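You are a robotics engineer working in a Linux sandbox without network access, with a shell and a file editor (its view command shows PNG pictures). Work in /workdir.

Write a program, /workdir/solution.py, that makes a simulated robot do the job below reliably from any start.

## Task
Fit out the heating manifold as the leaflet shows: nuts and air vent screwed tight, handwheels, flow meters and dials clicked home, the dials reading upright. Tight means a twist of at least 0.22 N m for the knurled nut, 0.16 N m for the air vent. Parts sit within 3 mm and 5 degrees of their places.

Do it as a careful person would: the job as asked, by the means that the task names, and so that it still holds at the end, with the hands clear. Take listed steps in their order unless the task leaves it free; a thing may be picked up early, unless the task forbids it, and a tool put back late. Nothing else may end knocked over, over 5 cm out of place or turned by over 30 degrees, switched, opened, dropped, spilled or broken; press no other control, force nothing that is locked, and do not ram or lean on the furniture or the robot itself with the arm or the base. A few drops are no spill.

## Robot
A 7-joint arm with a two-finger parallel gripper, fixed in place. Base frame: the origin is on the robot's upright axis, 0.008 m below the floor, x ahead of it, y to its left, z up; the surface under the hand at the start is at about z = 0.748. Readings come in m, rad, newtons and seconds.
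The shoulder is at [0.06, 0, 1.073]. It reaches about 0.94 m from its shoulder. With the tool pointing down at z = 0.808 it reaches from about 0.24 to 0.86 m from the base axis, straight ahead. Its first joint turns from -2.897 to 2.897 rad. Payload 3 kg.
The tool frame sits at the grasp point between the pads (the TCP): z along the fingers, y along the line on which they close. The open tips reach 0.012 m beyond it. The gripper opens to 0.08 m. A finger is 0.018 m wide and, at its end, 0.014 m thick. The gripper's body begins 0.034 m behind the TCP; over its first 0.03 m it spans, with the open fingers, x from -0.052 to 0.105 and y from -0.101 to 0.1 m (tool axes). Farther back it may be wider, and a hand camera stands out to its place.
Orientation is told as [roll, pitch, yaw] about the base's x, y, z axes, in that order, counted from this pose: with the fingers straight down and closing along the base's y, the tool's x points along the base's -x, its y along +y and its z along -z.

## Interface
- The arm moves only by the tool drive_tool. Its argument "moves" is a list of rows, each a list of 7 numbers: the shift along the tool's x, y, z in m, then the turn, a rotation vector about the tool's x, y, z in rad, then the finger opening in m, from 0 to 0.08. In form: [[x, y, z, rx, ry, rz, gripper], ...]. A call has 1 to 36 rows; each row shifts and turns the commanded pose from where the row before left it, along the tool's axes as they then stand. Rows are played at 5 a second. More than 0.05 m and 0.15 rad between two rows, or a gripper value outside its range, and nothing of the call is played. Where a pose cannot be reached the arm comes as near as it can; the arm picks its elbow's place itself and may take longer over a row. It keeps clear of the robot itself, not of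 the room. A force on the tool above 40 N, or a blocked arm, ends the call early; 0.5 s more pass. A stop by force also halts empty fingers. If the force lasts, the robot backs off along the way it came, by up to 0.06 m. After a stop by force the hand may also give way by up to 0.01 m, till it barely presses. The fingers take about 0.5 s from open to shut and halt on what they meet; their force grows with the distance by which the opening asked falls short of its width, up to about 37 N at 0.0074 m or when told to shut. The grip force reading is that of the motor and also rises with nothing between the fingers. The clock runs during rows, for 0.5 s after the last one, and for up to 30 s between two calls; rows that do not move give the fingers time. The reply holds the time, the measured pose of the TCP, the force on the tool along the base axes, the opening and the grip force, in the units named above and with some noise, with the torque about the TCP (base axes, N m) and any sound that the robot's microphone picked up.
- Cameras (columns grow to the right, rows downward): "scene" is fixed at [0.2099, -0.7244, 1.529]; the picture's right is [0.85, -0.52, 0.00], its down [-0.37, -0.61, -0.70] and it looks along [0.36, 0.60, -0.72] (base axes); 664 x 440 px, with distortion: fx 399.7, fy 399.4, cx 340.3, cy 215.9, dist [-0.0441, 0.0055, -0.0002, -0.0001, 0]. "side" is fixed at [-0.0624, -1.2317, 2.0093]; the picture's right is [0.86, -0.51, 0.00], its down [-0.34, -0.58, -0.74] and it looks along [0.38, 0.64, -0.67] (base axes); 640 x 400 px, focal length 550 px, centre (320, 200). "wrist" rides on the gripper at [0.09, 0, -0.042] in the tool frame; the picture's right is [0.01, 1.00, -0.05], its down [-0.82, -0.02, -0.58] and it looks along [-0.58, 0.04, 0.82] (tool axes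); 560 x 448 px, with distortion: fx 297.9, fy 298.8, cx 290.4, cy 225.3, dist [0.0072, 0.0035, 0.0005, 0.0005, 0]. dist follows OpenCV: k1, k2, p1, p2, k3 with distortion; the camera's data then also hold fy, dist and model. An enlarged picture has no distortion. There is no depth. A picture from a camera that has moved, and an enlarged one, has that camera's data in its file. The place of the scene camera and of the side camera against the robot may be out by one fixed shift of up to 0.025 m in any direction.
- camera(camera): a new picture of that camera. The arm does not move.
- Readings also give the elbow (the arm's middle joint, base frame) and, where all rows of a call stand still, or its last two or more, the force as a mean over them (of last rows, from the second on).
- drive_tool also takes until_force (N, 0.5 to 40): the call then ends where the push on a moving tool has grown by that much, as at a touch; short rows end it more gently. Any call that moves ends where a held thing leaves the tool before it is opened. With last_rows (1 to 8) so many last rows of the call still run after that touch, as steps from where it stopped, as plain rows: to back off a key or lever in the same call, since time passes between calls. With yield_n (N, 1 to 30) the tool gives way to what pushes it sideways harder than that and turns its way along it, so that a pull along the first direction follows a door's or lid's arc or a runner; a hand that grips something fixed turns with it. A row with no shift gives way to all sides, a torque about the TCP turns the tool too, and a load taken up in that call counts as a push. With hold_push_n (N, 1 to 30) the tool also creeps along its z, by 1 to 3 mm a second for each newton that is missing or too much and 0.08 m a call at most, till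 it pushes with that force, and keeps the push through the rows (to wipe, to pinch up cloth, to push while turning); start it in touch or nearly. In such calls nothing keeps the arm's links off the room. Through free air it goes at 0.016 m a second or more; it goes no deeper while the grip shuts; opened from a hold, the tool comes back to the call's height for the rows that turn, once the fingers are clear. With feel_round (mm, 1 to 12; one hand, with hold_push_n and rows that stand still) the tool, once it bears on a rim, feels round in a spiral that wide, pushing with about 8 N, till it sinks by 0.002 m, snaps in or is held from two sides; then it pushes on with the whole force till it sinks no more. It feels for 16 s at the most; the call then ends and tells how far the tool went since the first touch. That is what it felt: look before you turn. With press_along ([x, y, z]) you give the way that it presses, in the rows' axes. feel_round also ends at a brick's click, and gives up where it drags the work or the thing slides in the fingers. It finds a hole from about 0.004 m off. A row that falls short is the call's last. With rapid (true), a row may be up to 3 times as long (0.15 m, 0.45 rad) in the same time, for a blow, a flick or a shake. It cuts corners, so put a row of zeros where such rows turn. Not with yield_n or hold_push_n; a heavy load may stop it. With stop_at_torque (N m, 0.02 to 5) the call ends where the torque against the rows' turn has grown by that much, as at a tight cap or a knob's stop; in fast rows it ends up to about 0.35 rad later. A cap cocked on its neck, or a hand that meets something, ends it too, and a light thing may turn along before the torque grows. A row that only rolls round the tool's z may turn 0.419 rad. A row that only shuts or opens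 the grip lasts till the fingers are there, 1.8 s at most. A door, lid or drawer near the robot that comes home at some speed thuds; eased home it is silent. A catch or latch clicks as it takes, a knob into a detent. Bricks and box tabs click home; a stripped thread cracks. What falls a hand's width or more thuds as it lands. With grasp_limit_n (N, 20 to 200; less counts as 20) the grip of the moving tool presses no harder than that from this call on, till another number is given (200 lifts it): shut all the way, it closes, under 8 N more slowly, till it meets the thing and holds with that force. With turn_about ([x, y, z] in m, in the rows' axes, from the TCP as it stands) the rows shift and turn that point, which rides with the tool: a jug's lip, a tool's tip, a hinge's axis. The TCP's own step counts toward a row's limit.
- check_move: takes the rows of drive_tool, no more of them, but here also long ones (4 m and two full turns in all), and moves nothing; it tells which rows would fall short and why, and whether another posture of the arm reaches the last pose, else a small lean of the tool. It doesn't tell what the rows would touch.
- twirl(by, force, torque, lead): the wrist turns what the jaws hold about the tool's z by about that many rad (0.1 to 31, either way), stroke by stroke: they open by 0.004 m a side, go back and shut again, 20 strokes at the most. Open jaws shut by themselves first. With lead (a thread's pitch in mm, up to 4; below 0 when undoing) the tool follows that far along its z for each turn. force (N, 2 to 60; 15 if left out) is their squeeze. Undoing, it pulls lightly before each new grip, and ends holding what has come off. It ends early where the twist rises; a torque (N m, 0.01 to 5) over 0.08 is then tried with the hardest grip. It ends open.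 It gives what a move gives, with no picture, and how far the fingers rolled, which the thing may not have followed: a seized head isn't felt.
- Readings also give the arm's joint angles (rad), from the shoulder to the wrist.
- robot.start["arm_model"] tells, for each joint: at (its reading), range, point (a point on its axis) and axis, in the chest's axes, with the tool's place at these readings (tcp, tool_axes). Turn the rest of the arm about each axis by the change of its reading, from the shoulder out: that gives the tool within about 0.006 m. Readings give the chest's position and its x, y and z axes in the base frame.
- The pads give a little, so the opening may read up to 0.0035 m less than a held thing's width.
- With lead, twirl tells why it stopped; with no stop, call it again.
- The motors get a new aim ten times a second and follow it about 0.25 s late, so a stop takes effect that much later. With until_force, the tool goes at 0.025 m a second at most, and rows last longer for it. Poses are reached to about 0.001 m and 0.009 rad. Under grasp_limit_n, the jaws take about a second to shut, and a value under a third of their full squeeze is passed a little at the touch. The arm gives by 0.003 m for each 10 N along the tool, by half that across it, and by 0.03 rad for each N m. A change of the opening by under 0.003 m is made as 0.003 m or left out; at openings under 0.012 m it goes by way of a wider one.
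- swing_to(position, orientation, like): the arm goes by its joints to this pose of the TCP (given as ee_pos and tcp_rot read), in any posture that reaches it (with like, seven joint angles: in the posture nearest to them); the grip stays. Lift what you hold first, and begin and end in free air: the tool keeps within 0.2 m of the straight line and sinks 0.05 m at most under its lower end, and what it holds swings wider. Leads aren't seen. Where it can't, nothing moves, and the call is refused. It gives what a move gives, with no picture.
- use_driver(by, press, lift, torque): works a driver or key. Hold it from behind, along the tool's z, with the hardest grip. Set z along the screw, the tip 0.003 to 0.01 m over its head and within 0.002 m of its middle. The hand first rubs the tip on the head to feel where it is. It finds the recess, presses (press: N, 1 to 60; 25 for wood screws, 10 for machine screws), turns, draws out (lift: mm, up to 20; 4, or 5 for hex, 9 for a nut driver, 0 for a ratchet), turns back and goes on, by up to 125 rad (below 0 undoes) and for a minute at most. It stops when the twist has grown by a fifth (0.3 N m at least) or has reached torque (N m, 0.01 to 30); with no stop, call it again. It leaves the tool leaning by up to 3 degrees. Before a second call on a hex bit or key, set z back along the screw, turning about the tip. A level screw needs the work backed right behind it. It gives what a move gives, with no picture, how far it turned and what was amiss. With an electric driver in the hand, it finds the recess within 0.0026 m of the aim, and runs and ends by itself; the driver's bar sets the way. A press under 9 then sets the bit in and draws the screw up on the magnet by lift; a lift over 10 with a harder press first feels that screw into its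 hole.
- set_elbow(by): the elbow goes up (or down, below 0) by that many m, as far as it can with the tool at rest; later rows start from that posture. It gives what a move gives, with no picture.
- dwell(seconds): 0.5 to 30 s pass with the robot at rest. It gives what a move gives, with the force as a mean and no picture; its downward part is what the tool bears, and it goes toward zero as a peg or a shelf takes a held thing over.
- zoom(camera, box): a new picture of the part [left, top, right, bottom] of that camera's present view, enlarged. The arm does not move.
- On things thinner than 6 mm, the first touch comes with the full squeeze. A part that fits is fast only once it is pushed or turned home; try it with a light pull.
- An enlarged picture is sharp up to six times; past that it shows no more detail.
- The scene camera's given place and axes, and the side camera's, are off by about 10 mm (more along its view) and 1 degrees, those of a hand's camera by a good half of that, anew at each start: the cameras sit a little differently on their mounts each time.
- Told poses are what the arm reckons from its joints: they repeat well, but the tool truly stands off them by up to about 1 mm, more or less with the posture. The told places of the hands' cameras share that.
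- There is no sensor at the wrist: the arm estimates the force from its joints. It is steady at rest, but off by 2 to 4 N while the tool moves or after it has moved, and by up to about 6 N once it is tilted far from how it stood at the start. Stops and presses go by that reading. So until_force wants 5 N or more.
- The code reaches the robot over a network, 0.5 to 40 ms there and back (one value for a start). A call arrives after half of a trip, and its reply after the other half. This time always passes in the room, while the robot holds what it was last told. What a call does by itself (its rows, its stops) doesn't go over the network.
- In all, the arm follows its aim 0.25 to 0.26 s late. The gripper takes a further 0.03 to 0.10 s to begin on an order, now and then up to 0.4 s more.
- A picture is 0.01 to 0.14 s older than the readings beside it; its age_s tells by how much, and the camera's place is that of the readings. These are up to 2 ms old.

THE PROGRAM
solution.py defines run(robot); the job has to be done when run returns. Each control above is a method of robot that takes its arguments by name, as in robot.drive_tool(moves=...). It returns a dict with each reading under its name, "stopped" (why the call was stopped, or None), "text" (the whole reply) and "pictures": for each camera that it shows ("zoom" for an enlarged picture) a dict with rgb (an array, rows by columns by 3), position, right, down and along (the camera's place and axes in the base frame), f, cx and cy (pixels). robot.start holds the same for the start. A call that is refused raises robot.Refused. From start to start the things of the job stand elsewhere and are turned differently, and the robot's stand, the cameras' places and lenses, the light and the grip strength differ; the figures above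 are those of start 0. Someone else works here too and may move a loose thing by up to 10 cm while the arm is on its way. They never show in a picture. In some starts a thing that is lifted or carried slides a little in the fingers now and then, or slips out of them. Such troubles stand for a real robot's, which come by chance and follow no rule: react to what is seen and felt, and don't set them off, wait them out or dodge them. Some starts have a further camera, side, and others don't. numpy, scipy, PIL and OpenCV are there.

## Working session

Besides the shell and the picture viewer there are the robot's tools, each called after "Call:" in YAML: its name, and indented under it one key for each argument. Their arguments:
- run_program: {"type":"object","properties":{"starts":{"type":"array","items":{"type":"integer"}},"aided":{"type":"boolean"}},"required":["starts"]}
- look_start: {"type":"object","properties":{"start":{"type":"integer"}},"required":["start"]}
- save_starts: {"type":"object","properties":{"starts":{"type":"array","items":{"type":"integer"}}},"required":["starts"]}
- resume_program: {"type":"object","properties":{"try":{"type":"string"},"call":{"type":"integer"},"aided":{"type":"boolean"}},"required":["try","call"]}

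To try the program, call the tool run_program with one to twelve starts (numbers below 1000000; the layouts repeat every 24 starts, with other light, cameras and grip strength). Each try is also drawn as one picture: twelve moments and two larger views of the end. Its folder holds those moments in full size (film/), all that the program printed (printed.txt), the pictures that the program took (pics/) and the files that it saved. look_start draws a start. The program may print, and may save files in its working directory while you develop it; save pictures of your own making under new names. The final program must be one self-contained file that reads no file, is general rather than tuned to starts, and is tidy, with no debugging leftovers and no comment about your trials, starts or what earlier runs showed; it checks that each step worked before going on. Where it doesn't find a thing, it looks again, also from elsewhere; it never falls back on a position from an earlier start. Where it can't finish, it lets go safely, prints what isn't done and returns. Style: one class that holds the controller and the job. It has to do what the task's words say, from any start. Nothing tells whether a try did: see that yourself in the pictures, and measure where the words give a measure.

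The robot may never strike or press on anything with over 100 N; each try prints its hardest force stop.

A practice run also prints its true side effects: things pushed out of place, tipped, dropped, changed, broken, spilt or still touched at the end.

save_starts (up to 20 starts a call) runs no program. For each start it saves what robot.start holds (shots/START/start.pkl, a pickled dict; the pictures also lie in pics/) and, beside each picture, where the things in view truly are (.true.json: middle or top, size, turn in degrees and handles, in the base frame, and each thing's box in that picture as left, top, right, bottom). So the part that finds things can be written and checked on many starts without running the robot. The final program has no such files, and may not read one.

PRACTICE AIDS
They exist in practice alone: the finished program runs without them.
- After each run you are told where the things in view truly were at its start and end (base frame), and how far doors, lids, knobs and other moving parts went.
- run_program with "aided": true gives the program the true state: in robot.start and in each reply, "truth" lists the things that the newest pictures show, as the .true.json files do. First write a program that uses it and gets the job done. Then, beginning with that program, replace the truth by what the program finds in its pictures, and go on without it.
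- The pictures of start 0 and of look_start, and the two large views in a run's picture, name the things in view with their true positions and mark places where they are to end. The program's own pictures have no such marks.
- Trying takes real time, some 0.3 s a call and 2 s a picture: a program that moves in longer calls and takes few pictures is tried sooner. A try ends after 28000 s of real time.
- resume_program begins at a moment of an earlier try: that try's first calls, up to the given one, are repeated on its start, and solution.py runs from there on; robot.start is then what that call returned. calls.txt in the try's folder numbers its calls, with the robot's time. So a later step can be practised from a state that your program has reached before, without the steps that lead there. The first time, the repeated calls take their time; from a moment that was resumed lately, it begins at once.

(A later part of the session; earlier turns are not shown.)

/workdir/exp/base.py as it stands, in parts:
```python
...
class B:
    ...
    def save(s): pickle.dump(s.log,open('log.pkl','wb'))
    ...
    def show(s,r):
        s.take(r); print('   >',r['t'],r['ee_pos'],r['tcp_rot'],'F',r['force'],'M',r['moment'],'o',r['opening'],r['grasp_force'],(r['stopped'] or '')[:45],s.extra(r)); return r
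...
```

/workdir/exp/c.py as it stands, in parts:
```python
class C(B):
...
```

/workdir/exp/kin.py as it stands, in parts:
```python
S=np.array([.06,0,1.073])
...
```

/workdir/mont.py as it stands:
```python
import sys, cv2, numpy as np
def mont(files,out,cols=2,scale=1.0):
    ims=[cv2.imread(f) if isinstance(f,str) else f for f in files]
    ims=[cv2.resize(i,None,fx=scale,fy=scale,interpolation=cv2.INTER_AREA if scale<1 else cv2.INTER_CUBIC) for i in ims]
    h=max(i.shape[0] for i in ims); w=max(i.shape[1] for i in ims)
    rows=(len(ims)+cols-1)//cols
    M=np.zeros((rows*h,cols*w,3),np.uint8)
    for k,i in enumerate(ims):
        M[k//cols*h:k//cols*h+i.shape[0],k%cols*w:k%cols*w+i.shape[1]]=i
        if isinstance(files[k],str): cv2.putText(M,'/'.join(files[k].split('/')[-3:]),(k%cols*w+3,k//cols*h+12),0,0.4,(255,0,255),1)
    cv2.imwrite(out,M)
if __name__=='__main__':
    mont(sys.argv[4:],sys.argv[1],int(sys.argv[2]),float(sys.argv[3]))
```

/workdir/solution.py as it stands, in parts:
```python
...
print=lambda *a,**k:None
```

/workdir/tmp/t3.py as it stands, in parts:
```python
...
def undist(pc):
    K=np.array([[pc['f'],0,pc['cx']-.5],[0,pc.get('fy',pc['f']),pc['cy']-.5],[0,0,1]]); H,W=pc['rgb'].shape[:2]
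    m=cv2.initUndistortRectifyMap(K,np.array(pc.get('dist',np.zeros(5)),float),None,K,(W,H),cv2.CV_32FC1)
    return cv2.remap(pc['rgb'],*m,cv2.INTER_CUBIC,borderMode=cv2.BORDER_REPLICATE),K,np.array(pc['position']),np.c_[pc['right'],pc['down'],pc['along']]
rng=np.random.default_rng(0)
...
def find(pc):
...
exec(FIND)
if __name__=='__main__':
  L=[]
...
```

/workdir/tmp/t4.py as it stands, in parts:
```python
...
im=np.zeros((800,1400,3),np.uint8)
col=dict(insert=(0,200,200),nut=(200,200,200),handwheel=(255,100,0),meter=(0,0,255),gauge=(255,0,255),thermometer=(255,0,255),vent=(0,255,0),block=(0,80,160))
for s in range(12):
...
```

View /workdir/tmp/a.png

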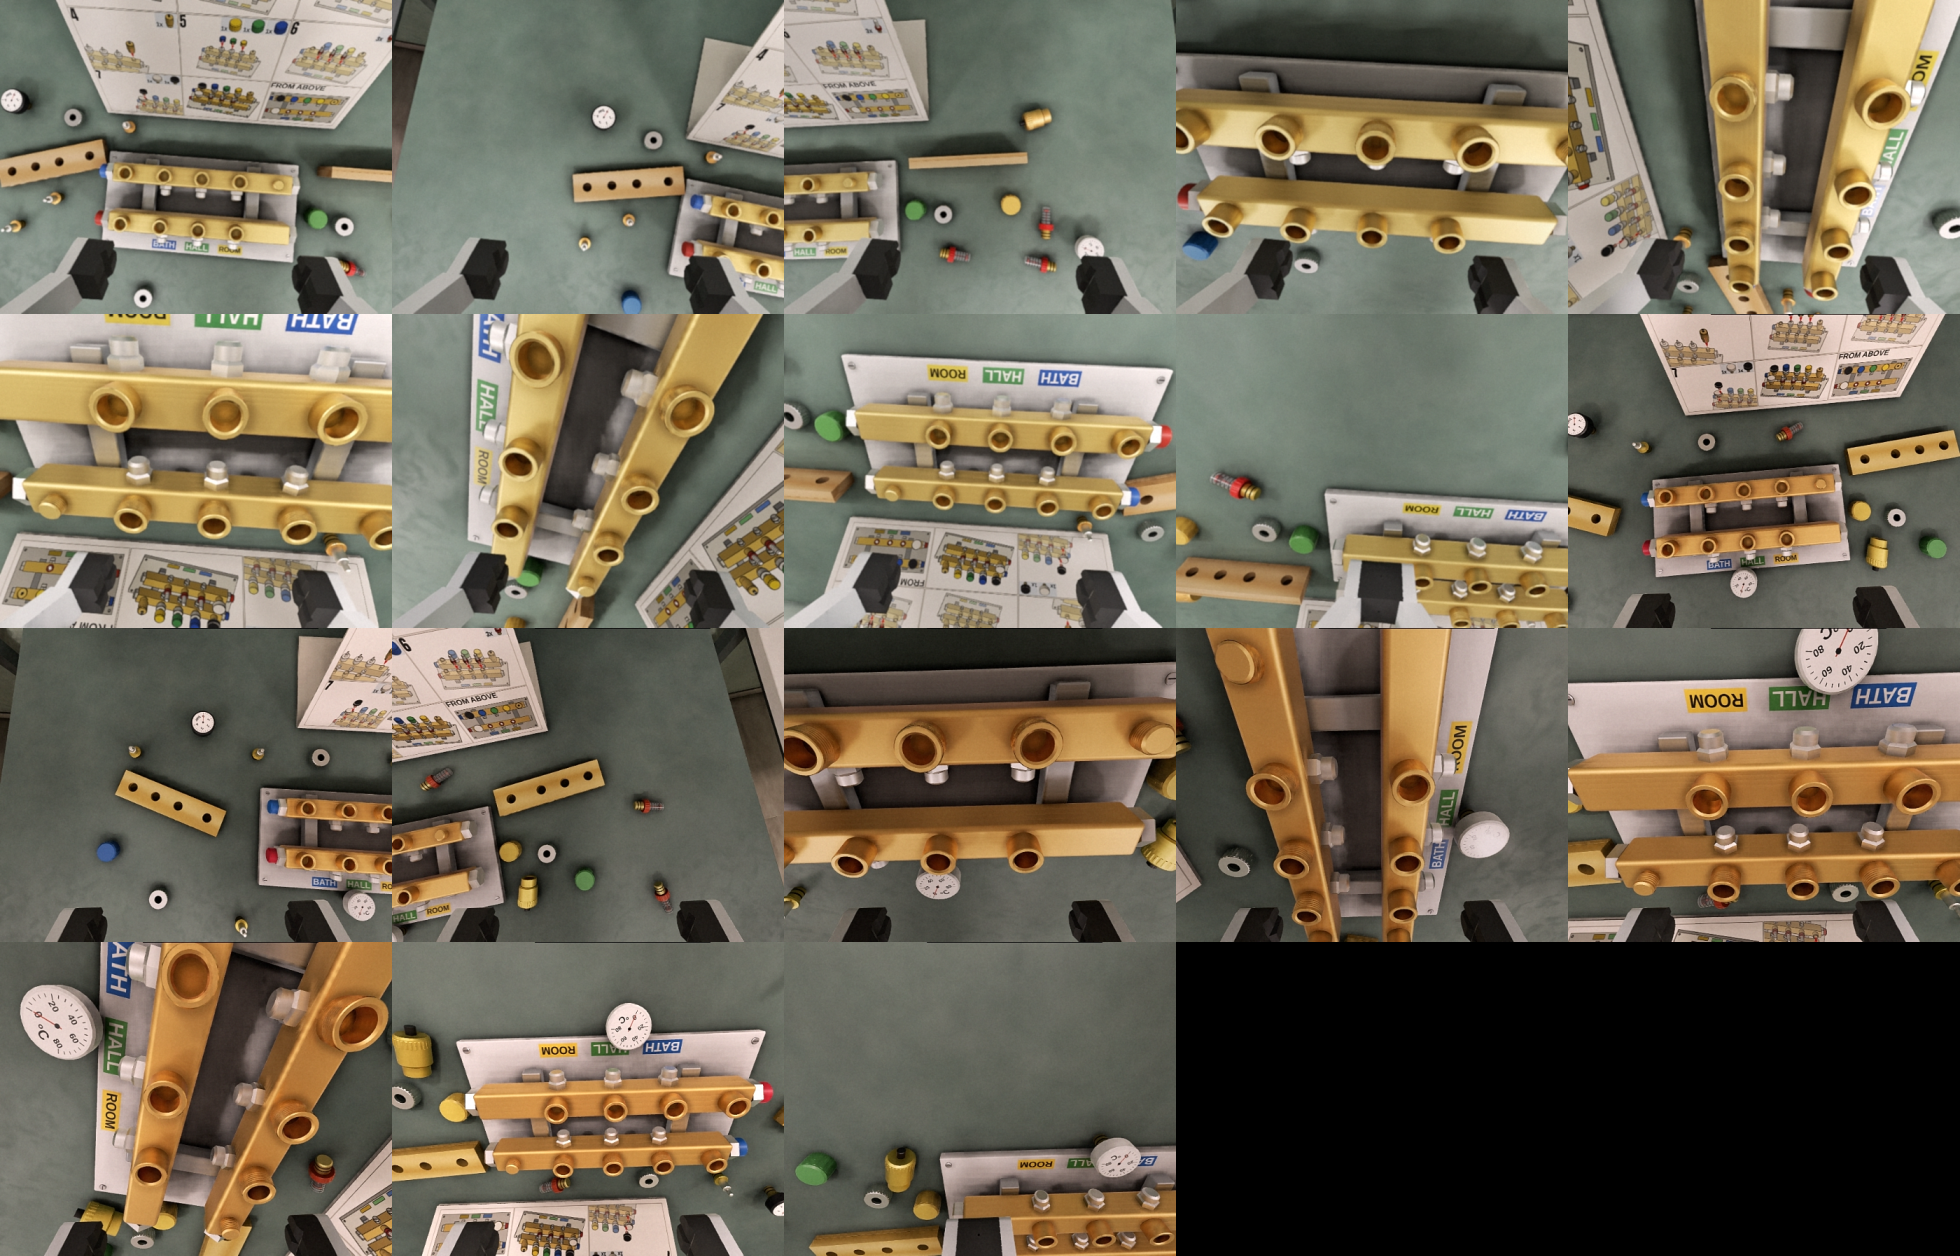

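```bash
cd /workdir && cat > tmp/p1.py <<'E'
import itertools, functools
from types import SimpleNamespace as Record
import cv2, numpy as np
from scipy.optimize import least_squares
from scipy.spatial.transform import Rotation
X,Y,Z=np.eye(3); MM=.001
TABLE,BRASS,WOOD,LIGHT,DARK,RED,BLUE,GREEN,YELLOW,GLASS,STEM=range(11)
def wheel(c): return [(0,0,DARK),(6.5,0,c),(17,0,c),(17,19,c),(15,22,c),(0,22,c)]
def dial(c): return [(0,0,BRASS),(7.8,0,STEM),(7.8,14,STEM),(10.5,14,STEM),(10.5,22,c),(22,22,c),(22,37,c),(19.5,39.5,LIGHT),(0,39.5,LIGHT)]
PROFILE={
 'insert':[(0,0,BRASS),(7.8,0,STEM),(7.8,15,BRASS),(10.5,15,BRASS),(10.5,19,BRASS),(6,19,LIGHT),(6,35,LIGHT),(3,35,LIGHT),(3,46,LIGHT),(0,46,LIGHT)],
 'nut':[(0,0,DARK),(6.8,0,GLASS),(12.5,0,LIGHT),(16,0,GLASS),(16,15,LIGHT),(6.8,15,DARK),(0,15,DARK)],
 'vent':[(0,0,STEM),(9,0,BRASS),(13,0,BRASS),(13,12.5,BRASS),(16,14.5,BRASS),(16,46,BRASS),(13,48,BRASS),(5,48,DARK),(5,55.5,DARK),(0,55.5,DARK)],
 'blue':wheel(BLUE),'green':wheel(GREEN),'yellow':wheel(YELLOW),
 'meter':[(0,0,BRASS),(7.8,0,STEM),(7.8,16,RED),(12,16,RED),(12,27,RED),(7.5,27,GLASS),(7.5,56,GLASS),(0,56,GLASS)],
 'gauge':dial(DARK),'thermometer':dial(LIGHT),
 'socket':[(12,62,BRASS),(12,75,BRASS),(8.5,75,STEM),(0,75,STEM)],
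 'stud':[(8,62,BRASS),(8,69,BRASS),(0,69,BRASS)]}
def turn(axis,a):
    a=np.asarray(a,float); i,j=(axis+1)%3,(axis+2)%3
    R=np.zeros(a.shape+(3,3)); R[...,axis,axis]=1; R[...,i,i]=R[...,j,j]=np.cos(a); R[...,j,i]=np.sin(a); R[...,i,j]=-np.sin(a); return R
def unit(v): return v/np.maximum(np.linalg.norm(v,axis=-1,keepdims=True),1e-9)
rng=np.random.default_rng(0)
def search(score,centre,span,count=300,rounds=6):
    span=np.array(span,float); best=np.array([centre],float)
    for k in range(rounds):
        n=count if k==0 else max(count//4,60)
        x=np.r_[best,best[rng.integers(len(best),size=n)]+rng.uniform(-1,1,(n,len(span)))*span]
        s=score(x); best=x[np.argsort(-s)[:max(3,n//40)]]; span=span*(.25 if k==0 else .55)
    return best[0],s.max()
def make_view(pc):
    K=np.array([[pc['f'],0,pc['cx']-.5],[0,pc.get('fy',pc['f']),pc['cy']-.5],[0,0,1]]); H,W=pc['rgb'].shape[:2]
    m=cv2.initUndistortRectifyMap(K,np.array(pc.get('dist',np.zeros(5)),float),None,K,(W,H),cv2.CV_32FC1)
    rgb=cv2.remap(pc['rgb'],*m,cv2.INTER_CUBIC,borderMode=cv2.BORDER_REPLICATE)
    v=Record(rgb=rgb,lens=K,told=(np.array(pc['position']),Rotation.from_matrix(np.c_[pc['right'],pc['down'],pc['along']]).as_matrix()))
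    v.edges=[edge_map(rgb,s) for s in (.8,2)]; mount(v,np.zeros(6)); return v
def mount(v,c):
    v.eye=v.told[0]+v.told[1]@c[:3]; v.axes=v.told[1]@Rotation.from_rotvec(c[3:]).as_matrix()
def edge_map(rgb,blur):
    im=cv2.GaussianBlur(np.log(rgb.astype(np.float32)+40),(0,0),blur)
    gx,gy=(cv2.Scharr(im,-1,k,1-k,scale=1/32) for k in (1,0))
    T=np.dstack([(gx*gx).sum(2),(gx*gy).sum(2),(gy*gy).sum(2)]); e=T[...,0]+T[...,2]
    return T/(cv2.GaussianBlur(e,(0,0),3*blur)+8*np.median(e)+1e-5)[...,None]
def project(v,P):
    q=(P-v.eye)@(v.axes@v.lens.T); return (q[...,:2]/np.maximum(q[...,2:],1e-3)).astype(np.float32)
def visible(kind,P,eye):
    r,z,_=np.array(PROFILE[kind]).T; Q=P[:,None]+unit(eye-P)[:,None]*np.arange(1,60,1.5)[:,None]
    return (np.hypot(Q[...,0],Q[...,1])>np.interp(Q[...,2],z,r,0,0)-.2).all(1)
def facing(foot,axis,eye):
    side=unit(np.cross(axis,eye-foot)); return np.stack(np.broadcast_arrays(np.cross(side,axis),side,axis),-1)
def outline(kind,eye):
    P=[];T=[]; prof=PROFILE[kind]
    for (r0,z0,_),(r,z,_) in zip(prof,prof[1:]):
        a=np.linspace(0,2*np.pi,int(5*r),endpoint=False); P.append(np.c_[r*np.cos(a),r*np.sin(a),z+0*a]); T.append(np.c_[-np.sin(a),np.cos(a),0*a])
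        if r==r0 and eye[0]>r:
            a=np.arccos(r/eye[0]); h=np.arange(z0+.6,z,1.2*np.linalg.norm(eye)/eye[0])[:,None]
            for s in (-1,1): P.append([r*np.cos(a),s*r*np.sin(a),0]+h*Z); T.append(0*h+Z)
    P,T=np.concatenate(P),np.concatenate(T); k=visible(kind,P,eye); return P[k],T[k]
def edge_scorer(v,P,T):
    t=unit(project(v,P+T*MM)-project(v,P)); quad=np.c_[t[:,1]**2,-2*t[:,0]*t[:,1],t[:,0]**2]
    return lambda Q,level: np.sqrt(np.maximum((cv2.remap(v.edges[level],project(v,Q),None,cv2.INTER_LINEAR)*quad).sum(-1),0)).mean(-1)
def placed(kind,foot,axis,v,u):
    F=facing(foot,axis,v.eye); P,T=outline(kind,(v.eye-foot)@F/u); return foot+P@F.T*u,T@F.T
SOCK=np.array([(x,y,0) for y in (40,-40) for x in (-122,-60,0,60)],float)
def inside(v,P,m=5):
    q=project(v,P); return ((q>m)&(q<np.array(v.rgb.shape[1::-1])-m)).all(-1)
E
cat > tmp/t5.py <<'E'
import sys,pickle,time; sys.path[:0]=['.','tmp']
from p1 import *
import t3
from mont import mont
np.set_printoptions(precision=2,suppress=True,linewidth=200)
def cal(s,show=None):
    lg=pickle.load(open(f'runs/009_start{s}/log.pkl','rb')); zt=lg[-1]['p'][2]-.012
    x=t3.find(lg[2])[0]; st=np.r_[x[:2],.745,x[2],1,np.zeros(6)]; st0=st.copy(); obs=[]
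    sig=np.r_[1,1,.01,1,.1,[.006]*3,[.01]*3]
    def res(st):
        out=[]
        for v,k,q in obs:
            mount(v,st[5:]); P=st[:3]+(SOCK[k]+75*Z)@turn(2,st[3]).T*st[4]*MM; out.append(((project64(v,P)-q)/.7).ravel())
        return np.concatenate(out+[(st-st0)/sig])
    for i in (2,9,7,6,8,5):
        v=make_view(lg[i]); mount(v,st[5:]); u=st[4]*MM; M=turn(2,st[3]); feet=st[:3]+SOCK@M.T*u
        P,T=map(np.concatenate,zip(*[placed('socket',f,Z,v,u) for f in feet])); P,T=P[::3],T[::3]; sc=edge_scorer(v,P,T)
        mv=lambda x,P: (P-st[:3])@turn(2,x[:,3]).transpose(0,2,1)+st[:3]+x[:,None,:3]
        x,s1=search(lambda x:sc(mv(x,P),1),np.zeros(4),[.025,.025,.025,.02],6000); x,s2=search(lambda x:sc(mv(x,P),0),x,[.002,.002,.004,.01],600)
        feet=mv(x[None],feet)[0]; K=[];Q=[];S=[]; im=cv2.resize(v.rgb[...,::-1],None,fx=2,fy=2)
        for k,f in enumerate(feet):
            P,T=placed('socket',f,Z,v,u)
            if not inside(v,P).all(): continue
            sc=edge_scorer(v,P,T); d,q=search(lambda d:sc(P+d[:,None],0),np.zeros(3),[.0015,.0015,0],100)
            K.append(k);Q.append(project64(v,f+d+75*u*Z));S.append(q)
            for p in project(v,P+d): im[int(p[1]*2+1),int(p[0]*2+1)]=(255,0,0)
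        obs.append((v,K,np.array(Q))); st=least_squares(res,st,loss='soft_l1',x_scale=sig).x
        if show is not None: show.append(im); print(i,x*1000,s1,s2,np.array(S))
    z1=st[2]; st0[2]=zt; sig[2]=.0001; st=least_squares(res,st,loss='soft_l1',x_scale=sig).x
    r=res(st)[:-11].reshape(-1,2)*.7; print(s,'dz %.1f'%((z1-zt)*1000),'scale %.4f'%st[4],st[5:]*1000,'rms %.2f max %.2f'%(r.std(),np.abs(r).max()),len(r))
    return st,obs
def project64(v,P):
    q=(P-v.eye)@(v.axes@v.lens.T); return q[...,:2]/q[...,2:]
if __name__=='__main__':
    L=[]; cal(6,L); mont(L,'tmp/a.png',3,.6); C={}
    for s in [0,1,2,27,4,5,6,31,8,9,10,11]: C[s]=cal(s)[0]
    pickle.dump(C,open('tmp/cal.pkl','wb'))
E
time python3 tmp/t5.py
```

```text
2 [ -3.1   -1.83 -12.69  -8.49] 0.86532027 0.9754552 [0.98 0.96 1.04 1.01 0.88 0.97 1.02 0.99]
9 [-3.    1.26 -1.01  0.18] 0.95764 1.1101246 [1.08 1.1  1.09 1.11 1.05 1.15 1.21 1.15]
7 [ 0.21  0.27  0.47 -0.7 ] 0.796085 0.8755875 [1.11 1.13 1.12 1.   1.05 1.04]
6 [-0.89  0.99  0.43  0.15] 0.88887405 0.9518481 [0.78 0.94 1.05 1.04 1.02 0.95 0.99 0.93]
8 [-0.13  0.39  0.52 -1.16] 0.748334 0.7707473 [1.07 1.16 1.03 0.95 1.01 0.92]
5 [-0.37  0.25 -0.27 -0.18] 0.9517151 0.99117005 [1.12 1.04 1.11 1.15 1.04 1.   1.08]
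6 dz 0.1 scale 0.9644 [-1.48  2.5  -2.83 -0.25  4.65  5.99] rms 0.37 max 1.58 43
0 dz 0.5 scale 1.0020 [-3.28 -0.87  7.36 -2.44 -0.8   9.69] rms 0.42 max 1.80 39
1 dz -0.6 scale 0.9351 [ 2.57  0.73 -5.23 -2.11  0.96  5.46] rms 0.26 max 0.60 42
2 dz 0.9 scale 1.0521 [ 1.6   1.52 13.03 -6.35  0.31  1.93] rms 0.37 max 1.55 37
27 dz 0.9 scale 1.0319 [-1.64 -5.9  -1.55 11.9  -2.39 -3.53] rms 0.35 max 1.97 38
4 dz 1.0 scale 0.9678 [ 3.99 -0.63  6.92  5.12  7.15  1.39] rms 0.29 max 1.08 45
5 dz 0.6 scale 1.0284 [ 0.39  0.95 -6.5   0.33  0.75 -3.87] rms 0.43 max 1.75 44
6 dz 0.2 scale 0.9643 [-1.46  2.49 -2.81 -0.3   4.54  5.88] rms 0.38 max 1.56 43
31 dz 1.4 scale 0.9830 [-2.79  2.09 -7.68 -8.32 -4.52  0.33] rms 0.25 max 0.84 45
8 dz -0.4 scale 0.9336 [ 1.24 -1.39 -7.08  5.73 -6.31  0.24] rms 0.26 max 0.86 44
9 dz 1.5 scale 0.9314 [  4.57  -0.63 -20.21   3.94   3.01  11.74] rms 0.60 max 3.04 44
10 dz 1.6 scale 0.9920 [-4.18  1.82 -0.11  9.65  2.02  3.21] rms 0.34 max 1.08 42
11 dz 0.7 scale 0.9826 [-1.73 -3.23 -2.22 -7.24 -7.06 -4.18] rms 0.38 max 1.57 45
real	0m30.491s
user	0m29.501s
sys	0m2.617s
```

View /workdir/tmp/a.png

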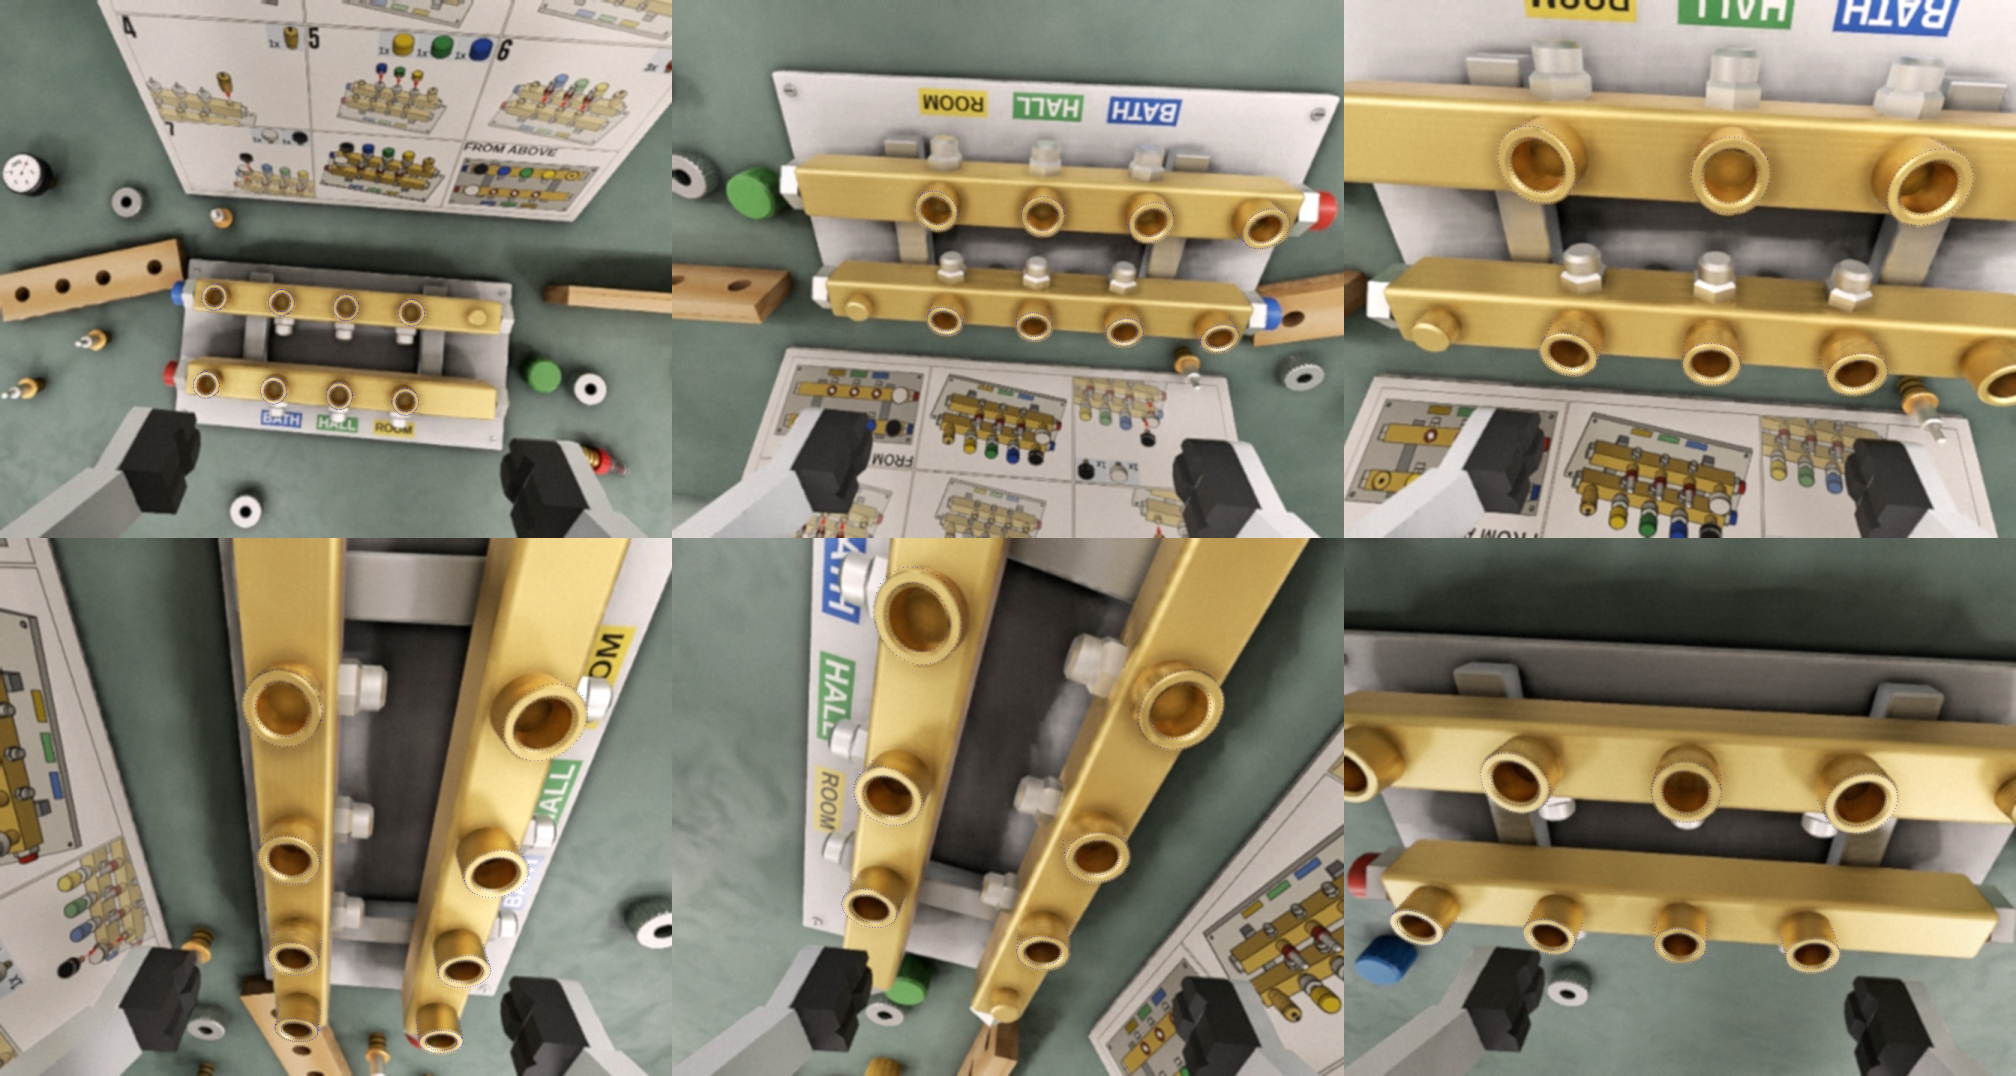

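```bash
cd /workdir && cat > tmp/d.py <<'E'
import sys,pickle,time; sys.path[:0]=['.','tmp']
from p1 import *
import p1
from mont import mont
np.set_printoptions(precision=2,suppress=True,linewidth=200)
C=pickle.load(open('tmp/cal.pkl','rb'))
def load(s,idx):
    lg=pickle.load(open(f'runs/009_start{s}/log.pkl','rb')); V=[]
    for i in idx:
        v=make_view(lg[i]); mount(v,C[s][5:]); v.p,v.R,v.opening=lg[i]['p'],lg[i]['R'],lg[i]['opening']; V.append(v)
    T=[]
    for l in lg:
        for t in l.get('truth') or []:
            if not any(np.allclose(o['centre'],t['centre'],atol=.003) for o in T): T.append(t)
    return V,T
E
cat > tmp/t6.py <<'E'
from d import *
D=[];S=[];L=[];F=[];RR=[]
for s,st in C.items():
    V,T=load(s,(9,7,6,8,5,2)); u=st[4]*MM; M=turn(2,st[3]); row=[]
    for k,f in enumerate(st[:3]+SOCK@M.T*u):
        A=[(P,edge_scorer(v,P,T_)) for v in V for P,T_ in [placed('socket',f,Z,v,u)] if inside(v,P).all()]
        row.append(search(lambda d:sum(sc(P+(d@M.T*u)[:,None],0) for P,sc in A),np.zeros(3),[1,1,1],200)[0])
    D.append(row)
    a=np.linspace(0,2*np.pi,60,endpoint=False); c=np.c_[np.cos(a),np.sin(a),0*a]; t=np.c_[-np.sin(a),np.cos(a),0*a]
    def circ(x0,sp):
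        g=lambda x:st[:3]+(x[:,None,:3]+c*x[:,None,3:])@M.T*u; P=g(np.array([x0]))[0]
        A=[edge_scorer(v,P,t@M.T) for v in V if inside(v,P).all()]
        return search(lambda x:sum(sc(g(x),0) for sc in A),x0,sp,1000)[0]
    S.append(circ([122,40,69,8],[2,2,2,1])); RR.append([circ([0,y,75,r],[1,1,1,.7]) for y in (40,-40) for r in (8.5,12)])
    print(s,round(st[4],3),np.mean([np.array(t['size'])/dict(insert=[21,21,46],meter=[24,24,56],gauge=[44,44,39.5],vent=[32,32,55.5])[t['name'].split()[-1]]*1000 for t in T if t['name'].split()[-1] in('insert','meter','gauge','vent')]).round(3),S[-1],[(t['name'],t['size'],t['tilt']) for t in T if 'block' in t['name'] or 'leaf' in t['name']])
    v=V[5]; yy,zz=np.meshgrid(np.arange(-80,80,.25),np.arange(22,-25,-.25)); P=v.p+np.dstack([9+0*yy,yy,zz])*MM@v.R.T
    im=cv2.remap(v.rgb,project(v,P),None,cv2.INTER_LINEAR)[...,::-1].copy()
    for y in (-54.5,-40,40,54.5): im[::3,int((y+80)*4)]=(0,0,255)
    for z in (12,-6): im[int((22-z)*4),::3]=(0,0,255)
    F.append(im)
print(np.mean(D,0).T,np.std(D,0).T,np.median(S,0),np.median(RR,0),sep='\n'); mont(F,'tmp/a.png',3,1)
E
time python3 tmp/t6.py
```

```text
0 1.002 1.0 [121.65  39.92  70.61   7.94] [('valve block', [0.2, 0.05, 0.018], 0), ('leaflet', [0.442, 0.203, 0.279], 0), ('meter block', [0.2, 0.05, 0.018], 180)]
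1 0.935 0.944 [121.93  40.02  70.37   7.75] [('leaflet', [0.4, 0.184, 0.253], 0), ('valve block', [0.188, 0.047, 0.017], 90), ('meter block', [0.188, 0.047, 0.017], 90)]
2 1.052 1.048 [121.64  39.82  70.79   7.84] [('leaflet', [0.426, 0.195, 0.269], 0), ('valve block', [0.211, 0.053, 0.019], 0), ('meter block', [0.211, 0.053, 0.019], 0)]
27 1.032 1.036 [121.76  40.1   70.83   7.9 ] [('leaflet', [0.433, 0.199, 0.274], 0), ('valve block', [0.207, 0.052, 0.019], 0), ('meter block', [0.207, 0.052, 0.019], 0)]
4 0.968 0.96 [121.83  40.03  71.32   8.05] [('leaflet', [0.403, 0.185, 0.254], 0), ('valve block', [0.193, 0.048, 0.017], 0), ('meter block', [0.193, 0.048, 0.017], 0)]
5 1.028 1.036 [121.41  39.51  71.29   8.1 ] [('leaflet', [0.41, 0.188, 0.259], 0), ('valve block', [0.207, 0.052, 0.019], 0), ('meter block', [0.207, 0.052, 0.019], 180)]
6 0.964 0.96 [121.43  39.93  71.05   7.97] [('leaflet', [0.415, 0.19, 0.262], 0), ('valve block', [0.194, 0.049, 0.017], 0), ('meter block', [0.194, 0.049, 0.017], 90)]
31 0.983 0.987 [121.18  39.75  71.2    7.71] [('leaflet', [0.429, 0.197, 0.271], 0), ('valve block', [0.196, 0.049, 0.018], 0), ('meter block', [0.196, 0.049, 0.018], 0)]
8 0.934 0.934 [121.74  39.94  70.57   7.89] [('leaflet', [0.433, 0.199, 0.274], 0), ('valve block', [0.187, 0.047, 0.017], 0), ('meter block', [0.187, 0.047, 0.017], 0)]
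9 0.931 0.916 [120.96  39.34  71.56   7.89] [('leaflet', [0.417, 0.191, 0.263], 0), ('valve block', [0.185, 0.046, 0.017], 0), ('meter block', [0.185, 0.046, 0.017], 0)]
10 0.992 0.994 [121.93  40.2   70.73   8.  ] [('valve block', [0.199, 0.05, 0.018], 0), ('leaflet', [0.431, 0.198, 0.272], 0), ('meter block', [0.199, 0.05, 0.018], 0)]
11 0.983 0.992 [121.29  39.73  70.88   8.04] [('leaflet', [0.393, 0.18, 0.248], 0), ('valve block', [0.197, 0.049, 0.018], 0), ('meter block', [0.197, 0.049, 0.018], 0)]
[[ 0.    0.12  0.01 -0.1   0.02  0.03 -0.02 -0.03]
 [-0.03  0.01  0.12  0.11 -0.04 -0.01 -0.05 -0.03]
 [ 0.05 -0.   -0.07 -0.09  0.12 -0.02 -0.09 -0.13]]
[[0.13 0.06 0.09 0.1  0.22 0.09 0.04 0.06]
 [0.11 0.05 0.09 0.13 0.11 0.04 0.04 0.07]
 [0.23 0.07 0.12 0.23 0.33 0.16 0.09 0.12]]
[121.64  39.92  70.86   7.92]
[[  0.    40.15  74.44   8.11]
 [  0.03  40.1   75.28  12.05]
 [ -0.01 -39.94  74.36   8.14]
 [ -0.01 -40.01  75.27  11.99]]
real	0m6.493s
user	0m6.739s
sys	0m0.096s
```

View /workdir/tmp/a.png

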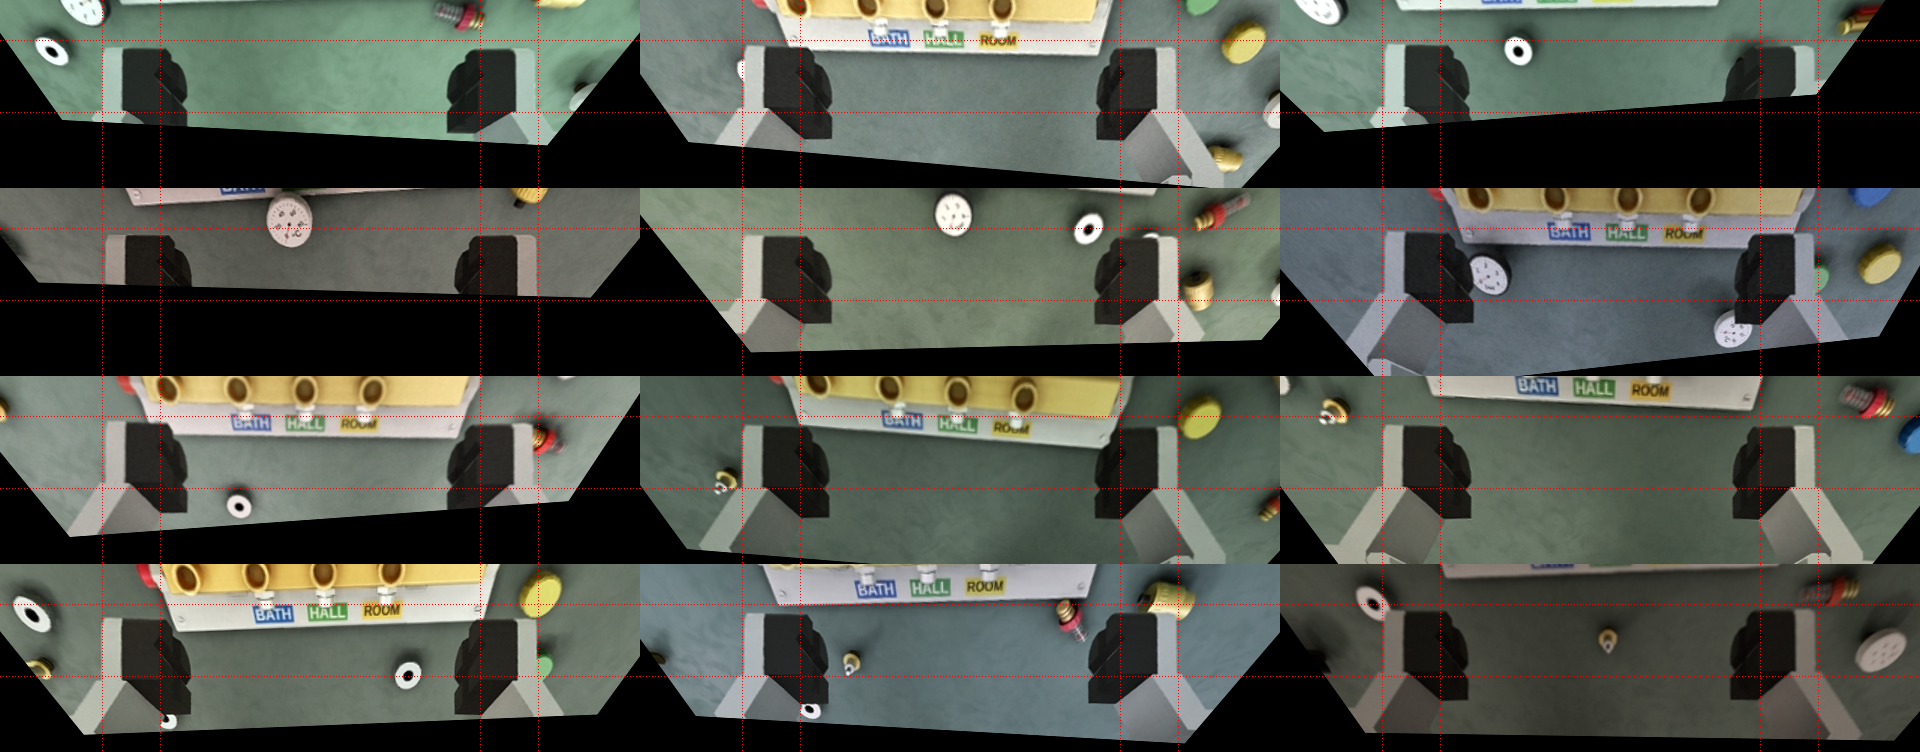

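```bash
cd /workdir && cat >> tmp/p1.py <<'E'
@functools.cache
def skin(kind):
    r,z,c=np.array(PROFILE[kind]).T; seg=np.hypot(np.diff(r),np.diff(z)); s=np.arange(.005,seg.sum(),.01); ends=np.r_[0,np.cumsum(seg)]
    k=np.searchsorted(ends,s)-1; a=np.arange(len(s))*2.39996; R=np.interp(s,ends,r)
    P=np.c_[R*np.cos(a),R*np.sin(a),np.interp(s,ends,z)]; out=[]
    for b in np.radians(np.arange(0,181,10)):
        w=np.maximum(np.diff(z)[k]*np.cos(a)*np.sin(b)-np.diff(r)[k]*np.cos(b),0)/seg[k]*R*2*np.pi*.01
        i=np.searchsorted(np.cumsum(w),(np.arange(150)+.5)/150*w.sum())
        out.append((P[i],c[k[i]].astype(int),visible(kind,P[i],300*np.array([np.sin(b),0,np.cos(b)]))*w.sum()/150))
    return [np.array(o) for o in zip(*out)]
def surface(kind,foot,axis,v,u):
    b=np.rint(np.degrees(np.arccos((unit(v.eye-foot)*axis).sum(-1)))/10).astype(int); P,c,w=(a[b] for a in skin(kind))
    return foot[...,None,:]+P@np.swapaxes(facing(foot,axis,v.eye),-1,-2)*u,c,w
def ground(v,z):
    H,W=v.rgb.shape[:2]; y,x=np.mgrid[:H,:W]; d=np.dstack([x,y,np.ones_like(x)])@np.linalg.inv(v.lens).T@v.axes.T
    return v.eye+d*(z-v.eye[2])/np.minimum(d[...,2:],-1e-3)
def cover(v,boxes,grow=0):
    m=np.zeros(v.rgb.shape[:2],np.uint8)
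    for b in boxes: cv2.fillConvexPoly(m,cv2.convexHull(np.clip(project(v,b),-3e4,3e4).astype(np.int32)),1)
    return m>0
def corners(b,g=0): return np.array(list(itertools.product(*(np.reshape(b[:6],(3,2))+[-g,g]))))
def tones(v,mask):
    L=np.log(cv2.GaussianBlur(v.rgb.astype(np.float32),(0,0),.8)+8)@np.float32([[1/3,1,0],[1/3,-1,-1],[1/3,0,1]])
    y,x=np.mgrid[:L.shape[0],:L.shape[1]]/300-1; B=np.dstack([x**i*y**j for i in range(3) for j in range(3-i)])
    A,l=B[mask][::23],L[mask][::23]; t=l[::len(l)//100]
    fit=t[np.argmax((np.linalg.norm((l-t[:,None])/[4,1,1],axis=2)<.05).sum(1))]; mode=fit
    for _ in range(4):
        k=np.linalg.norm((l-fit)/[4,1,1],axis=1)<.07; co=np.linalg.solve(A[k].T@A[k]+np.eye(6),A[k].T@(l[k]-mode)); fit=mode+A@co
    return (L-mode-B@co).astype(np.float32),mode
E
cat > tmp/t7.py <<'E'
from d import *
NAME={'insert':'insert','nut':'nut','vent':'vent','meter':'meter','gauge':'gauge','thermometer':'thermometer'}
def tpose(t,u):
    w=t['name'].split(); k=w[0] if w[-1]=='handwheel' else NAME.get(w[-1])
    if not k: return
    h=PROFILE[k][-1][1]; b=np.radians(t['tilt']); a=np.radians(t['yaw'])
    return k,np.array(t['centre']),h,b,a
S=[];L=[];WB=[]
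for s,st in C.items():
    V,T=load(s,(2,3,4,9,10)); u=st[4]*MM; M=turn(2,st[3]); lf=[t for t in T if t['name']=='leaflet'][0]; w,d,h=lf['size']
    LF=np.array([[x*w/2,y*d/2,z*h] for x in(-1,1) for y,z in((-1,0),(1,0),(1,1))])@turn(2,np.radians(lf['yaw'])).T+np.r_[lf['centre'][:2],st[2]]
    print(s,'leaflet',(np.array(lf['centre'])-st[:3])@M*1000,round(lf['yaw']-np.degrees(st[3])),end=' ')
    for n,v in enumerate(V):
        G=(ground(v,st[2])-st[:3])@M; hand=cover(v,[v.p+corners([-10,10,*sorted([k*v.opening*500,k*(v.opening*500+t)]),-34,z],2)*MM@v.R.T for k in(1,-1) for t,z in((15,12),(27,-6))])
        mask=(np.abs(G[...,0])<.55)&(np.abs(G[...,1])<.27)&~hand&~cover(v,[st[:3]+corners([-176,176,-100,76,0,50])@M.T*u,LF])
        F,mode=tones(v,mask); im=v.rgb[...,::-1].copy(); boxes=[]
        at=lambda P:cv2.remap(F,project(v,P)[None],None,cv2.INTER_LINEAR)[0]
        for p in project(v,LF): cv2.circle(im,tuple(np.clip(p,-1e4,1e4).astype(int).tolist()),3,(0,0,255))
        white=np.median(at(v.p+np.array([(9,k*(v.opening*500+12),z) for k in (1,-1) for z in range(1,9)])*MM@v.R.T),0)
        if n in(0,1,3): print(mode[1:],white,end=' ')
        for t in T:
            if 'block' in t['name']:
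                sz=np.array(t['size'])[[0,2,1] if t['tilt']==90 else [0,1,2]]/2; R=turn(2,np.radians(t['yaw'])); boxes.append(t['centre']+corners(np.c_[-sz,sz].ravel(),.004)@R.T)
                P=t['centre']+(np.c_[rng.uniform(-.8,.8,(200,2)),np.ones(200)]*sz)@R.T
                if inside(v,P).all(): S.append(np.c_[at(P),[[WOOD,s,n,-1,*white]]*200])
            r=tpose(t,u)
            if not r: continue
            k,c,h,b,a=r; boxes.append(c+corners([-1,1]*3)*[.5*h*u*np.sin(b)+.002+t['size'][0]/2*abs(np.cos(b))]*np.array([1,1,1]))
            if not inside(v,c,30) or hand[tuple(project(v,c)[::-1].astype(int))]: continue
            best=None
            for a in ([0] if b==0 else np.arange(0,6.28,.1)):
                ax=np.array([np.sin(b)*np.cos(a),np.sin(b)*np.sin(a),np.cos(b)]); f=c-ax*h/2*u; P,Tn=placed(k,f,ax,v,u); sc=edge_scorer(v,P,Tn)
                dd,q=search(lambda d:sc(P+d[:,None],0),np.zeros(3),[.002,.002,0],60,2 if b else 5)
                if best is None or q>best[0]: best=q,f+dd,ax,a
            P,cl,w=surface(k,best[1],best[2],v,u); P,cl=P[w>0],cl[w>0]; S.append(np.c_[at(P),cl,[[s,n,list(PROFILE).index(k),*white]]*len(P)]); boxes.append(c+(P-c)*1.3)
            if b and n==2 and s==0: print(t['yaw'],np.degrees(best[3]))
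        f=F[mask&~cover(v,boxes)][::97]; S.append(np.c_[f,[[TABLE,s,n,-1,*white]]*len(f)])
        if n==2: L.append(im)
    print()
S=np.concatenate(S); np.save('tmp/col.npy',S); mont(L,'tmp/b.png',4,.85)
E
time python3 tmp/t7.py; cat > tmp/t8.py <<'E'
from d import *
S=np.load('tmp/col.npy'); col=[(120,160,120),(0,170,220),(60,90,160),(255,255,255),(200,0,200),(0,0,255),(255,100,0),(0,255,0),(0,255,255),(255,255,0),(0,90,90)]
L=[]
for grp in ((1,3,5,6,7,0),(10,8,2,9,4)):
  for i,j in((1,2),(1,0),(2,0)):
    im=np.zeros((500,600,3),np.uint8); im[250]=60; im[:,300]=60; im[100::150,::4]=60; im[::4,::150]=60
    for c in grp:
        A=S[S[:,3]==c][:,:3]; im[np.clip(250-A[:,j]*150,0,499).astype(int),np.clip(300+A[:,i]*150,0,599).astype(int)]=col[c]
    L.append(im)
mont(L,'tmp/a.png',3,1)
for c in range(11): A=S[S[:,3]==c]; print(c,len(A),np.median(A[:,:3],0),np.subtract(*np.percentile(A[:,:3],[84,16],0))/2,'rel white',np.median(A[:,:3]-A[:,7:],0),np.subtract(*np.percentile(A[:,:3]-A[:,7:],[84,16],0))/2)
E
python3 tmp/t8.py
```

```text
0 leaflet [ 23.6  305.37 139.09] 2 [-0.26 -0.2 ] [0.32 0.12 0.11] [-0.26 -0.19] [0.32 0.12 0.11] 150.0 68.7549354156988
11.0 320.856365273261
-106.0 74.48451336700703
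[-0.26 -0.19] [0.67 0.13 0.16] 
1 leaflet [ 70.16 327.31 126.51] 3 [-0.11 -0.05] [0.46 0.09 0.02] [-0.12 -0.05] [0.42 0.09 0.01] [-0.13 -0.06] [0.77 0.12 0.04] 
2 leaflet [ 14.46 307.15 134.09] 0 [-0.24 -0.13] [0.48 0.13 0.07] [-0.23 -0.13] [0.42 0.13 0.07] [-0.23 -0.13] [0.88 0.17 0.12] 
27 leaflet [102.52 302.34 135.79] 0 [-0.01 -0.09] [0.37 0.08 0.02] [-0.01 -0.1 ] [0.3  0.08 0.02] [-0.01 -0.09] [0.81 0.1  0.09] 
4 leaflet [ 40.56 297.88 126.79] -5 [-0.11 -0.19] [0.48 0.11 0.1 ] [-0.12 -0.18] [0.39 0.1  0.09] [-0.11 -0.19] [0.84 0.13 0.16] 
5 leaflet [-67.37 313.81 129.79] -1 [-0.13  0.05] [0.5  0.09 0.01] [-0.14  0.06] [0.45 0.09 0.  ] [-0.14  0.05] [0.81 0.12 0.03] 
6 leaflet [ 23.82 239.01 131.2 ] 0 [-0.08 -0.08] [0.34 0.1  0.05] [-0.09 -0.09] [0.33 0.09 0.04] [-0.09 -0.1 ] [0.64 0.13 0.09] 
31 leaflet [  1.52 322.72 135.19] -3 [-0.17 -0.13] [0.63 0.09 0.05] [-0.17 -0.13] [0.55 0.09 0.04] [-0.18 -0.14] [0.97 0.12 0.11] 
8 leaflet [ 99.91 283.49 136.3 ] 8 [-0.14 -0.16] [0.61 0.12 0.06] [-0.15 -0.16] [0.5  0.11 0.05] [-0.13 -0.18] [0.9  0.14 0.12] 
9 leaflet [-105.21  313.16  131.19] 0 [-0.09 -0.12] [0.53 0.07 0.05] [-0.09 -0.13] [0.46 0.07 0.03] [-0.1  -0.13] [0.87 0.07 0.1 ] 
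10 leaflet [-48.48 301.42 135.59] 4 [-0.17  0.02] [ 0.45  0.12 -0.  ] [-0.17  0.  ] [ 0.41  0.12 -0.  ] [-0.17  0.01] [0.83 0.16 0.04] 
11 leaflet [ 39.66 274.1  123.6 ] 4 [-0.04 -0.14] [0.57 0.08 0.05] [-0.04 -0.15] [0.47 0.09 0.06] [-0.03 -0.15] [0.96 0.11 0.12] 
0 59779 [ 0.01 -0.   -0.  ] [0.07 0.01 0.01] rel white [-0.57 -0.11 -0.06] [0.24 0.03 0.05]
1 6222 [ 0.1   0.24 -0.37] [0.33 0.06 0.18] rel white [-0.39  0.13 -0.43] [0.4  0.06 0.17]
2 8200 [ 0.52  0.27 -0.23] [0.18 0.06 0.11] rel white [ 0.07  0.17 -0.27] [0.24 0.06 0.1 ]
3 16532 [0.61 0.14 0.06] [0.26 0.04 0.06] rel white [ 0.09  0.03 -0.  ] [0.32 0.03 0.05]
4 3147 [-0.67  0.12  0.04] [0.85 0.06 0.06] rel white [-1.22  0.02 -0.01] [0.88 0.06 0.06]
5 3268 [-0.24  0.96 -0.16] [0.38 0.29 0.3 ] rel white [-0.77  0.86 -0.21] [0.43 0.28 0.31]
6 2700 [ 0.07 -0.32  0.55] [0.42 0.11 0.12] rel white [-0.38 -0.41  0.51] [0.45 0.12 0.09]
7 4650 [ 0.11 -0.31 -0.37] [0.49 0.09 0.12] rel white [-0.45 -0.41 -0.44] [0.57 0.09 0.13]
8 4650 [ 0.42  0.23 -0.63] [0.38 0.07 0.16] rel white [-0.14  0.12 -0.7 ] [0.48 0.06 0.17]
9 7730 [-0.06  0.1   0.02] [0.31 0.12 0.05] rel white [-0.62  0.   -0.03] [0.39 0.12 0.06]
10 4168 [-0.3   0.24 -0.39] [0.57 0.11 0.18] rel white [-0.86  0.14 -0.46] [0.66 0.11 0.19]
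real	0m16.968s
user	0m17.058s
sys	0m0.216s
```

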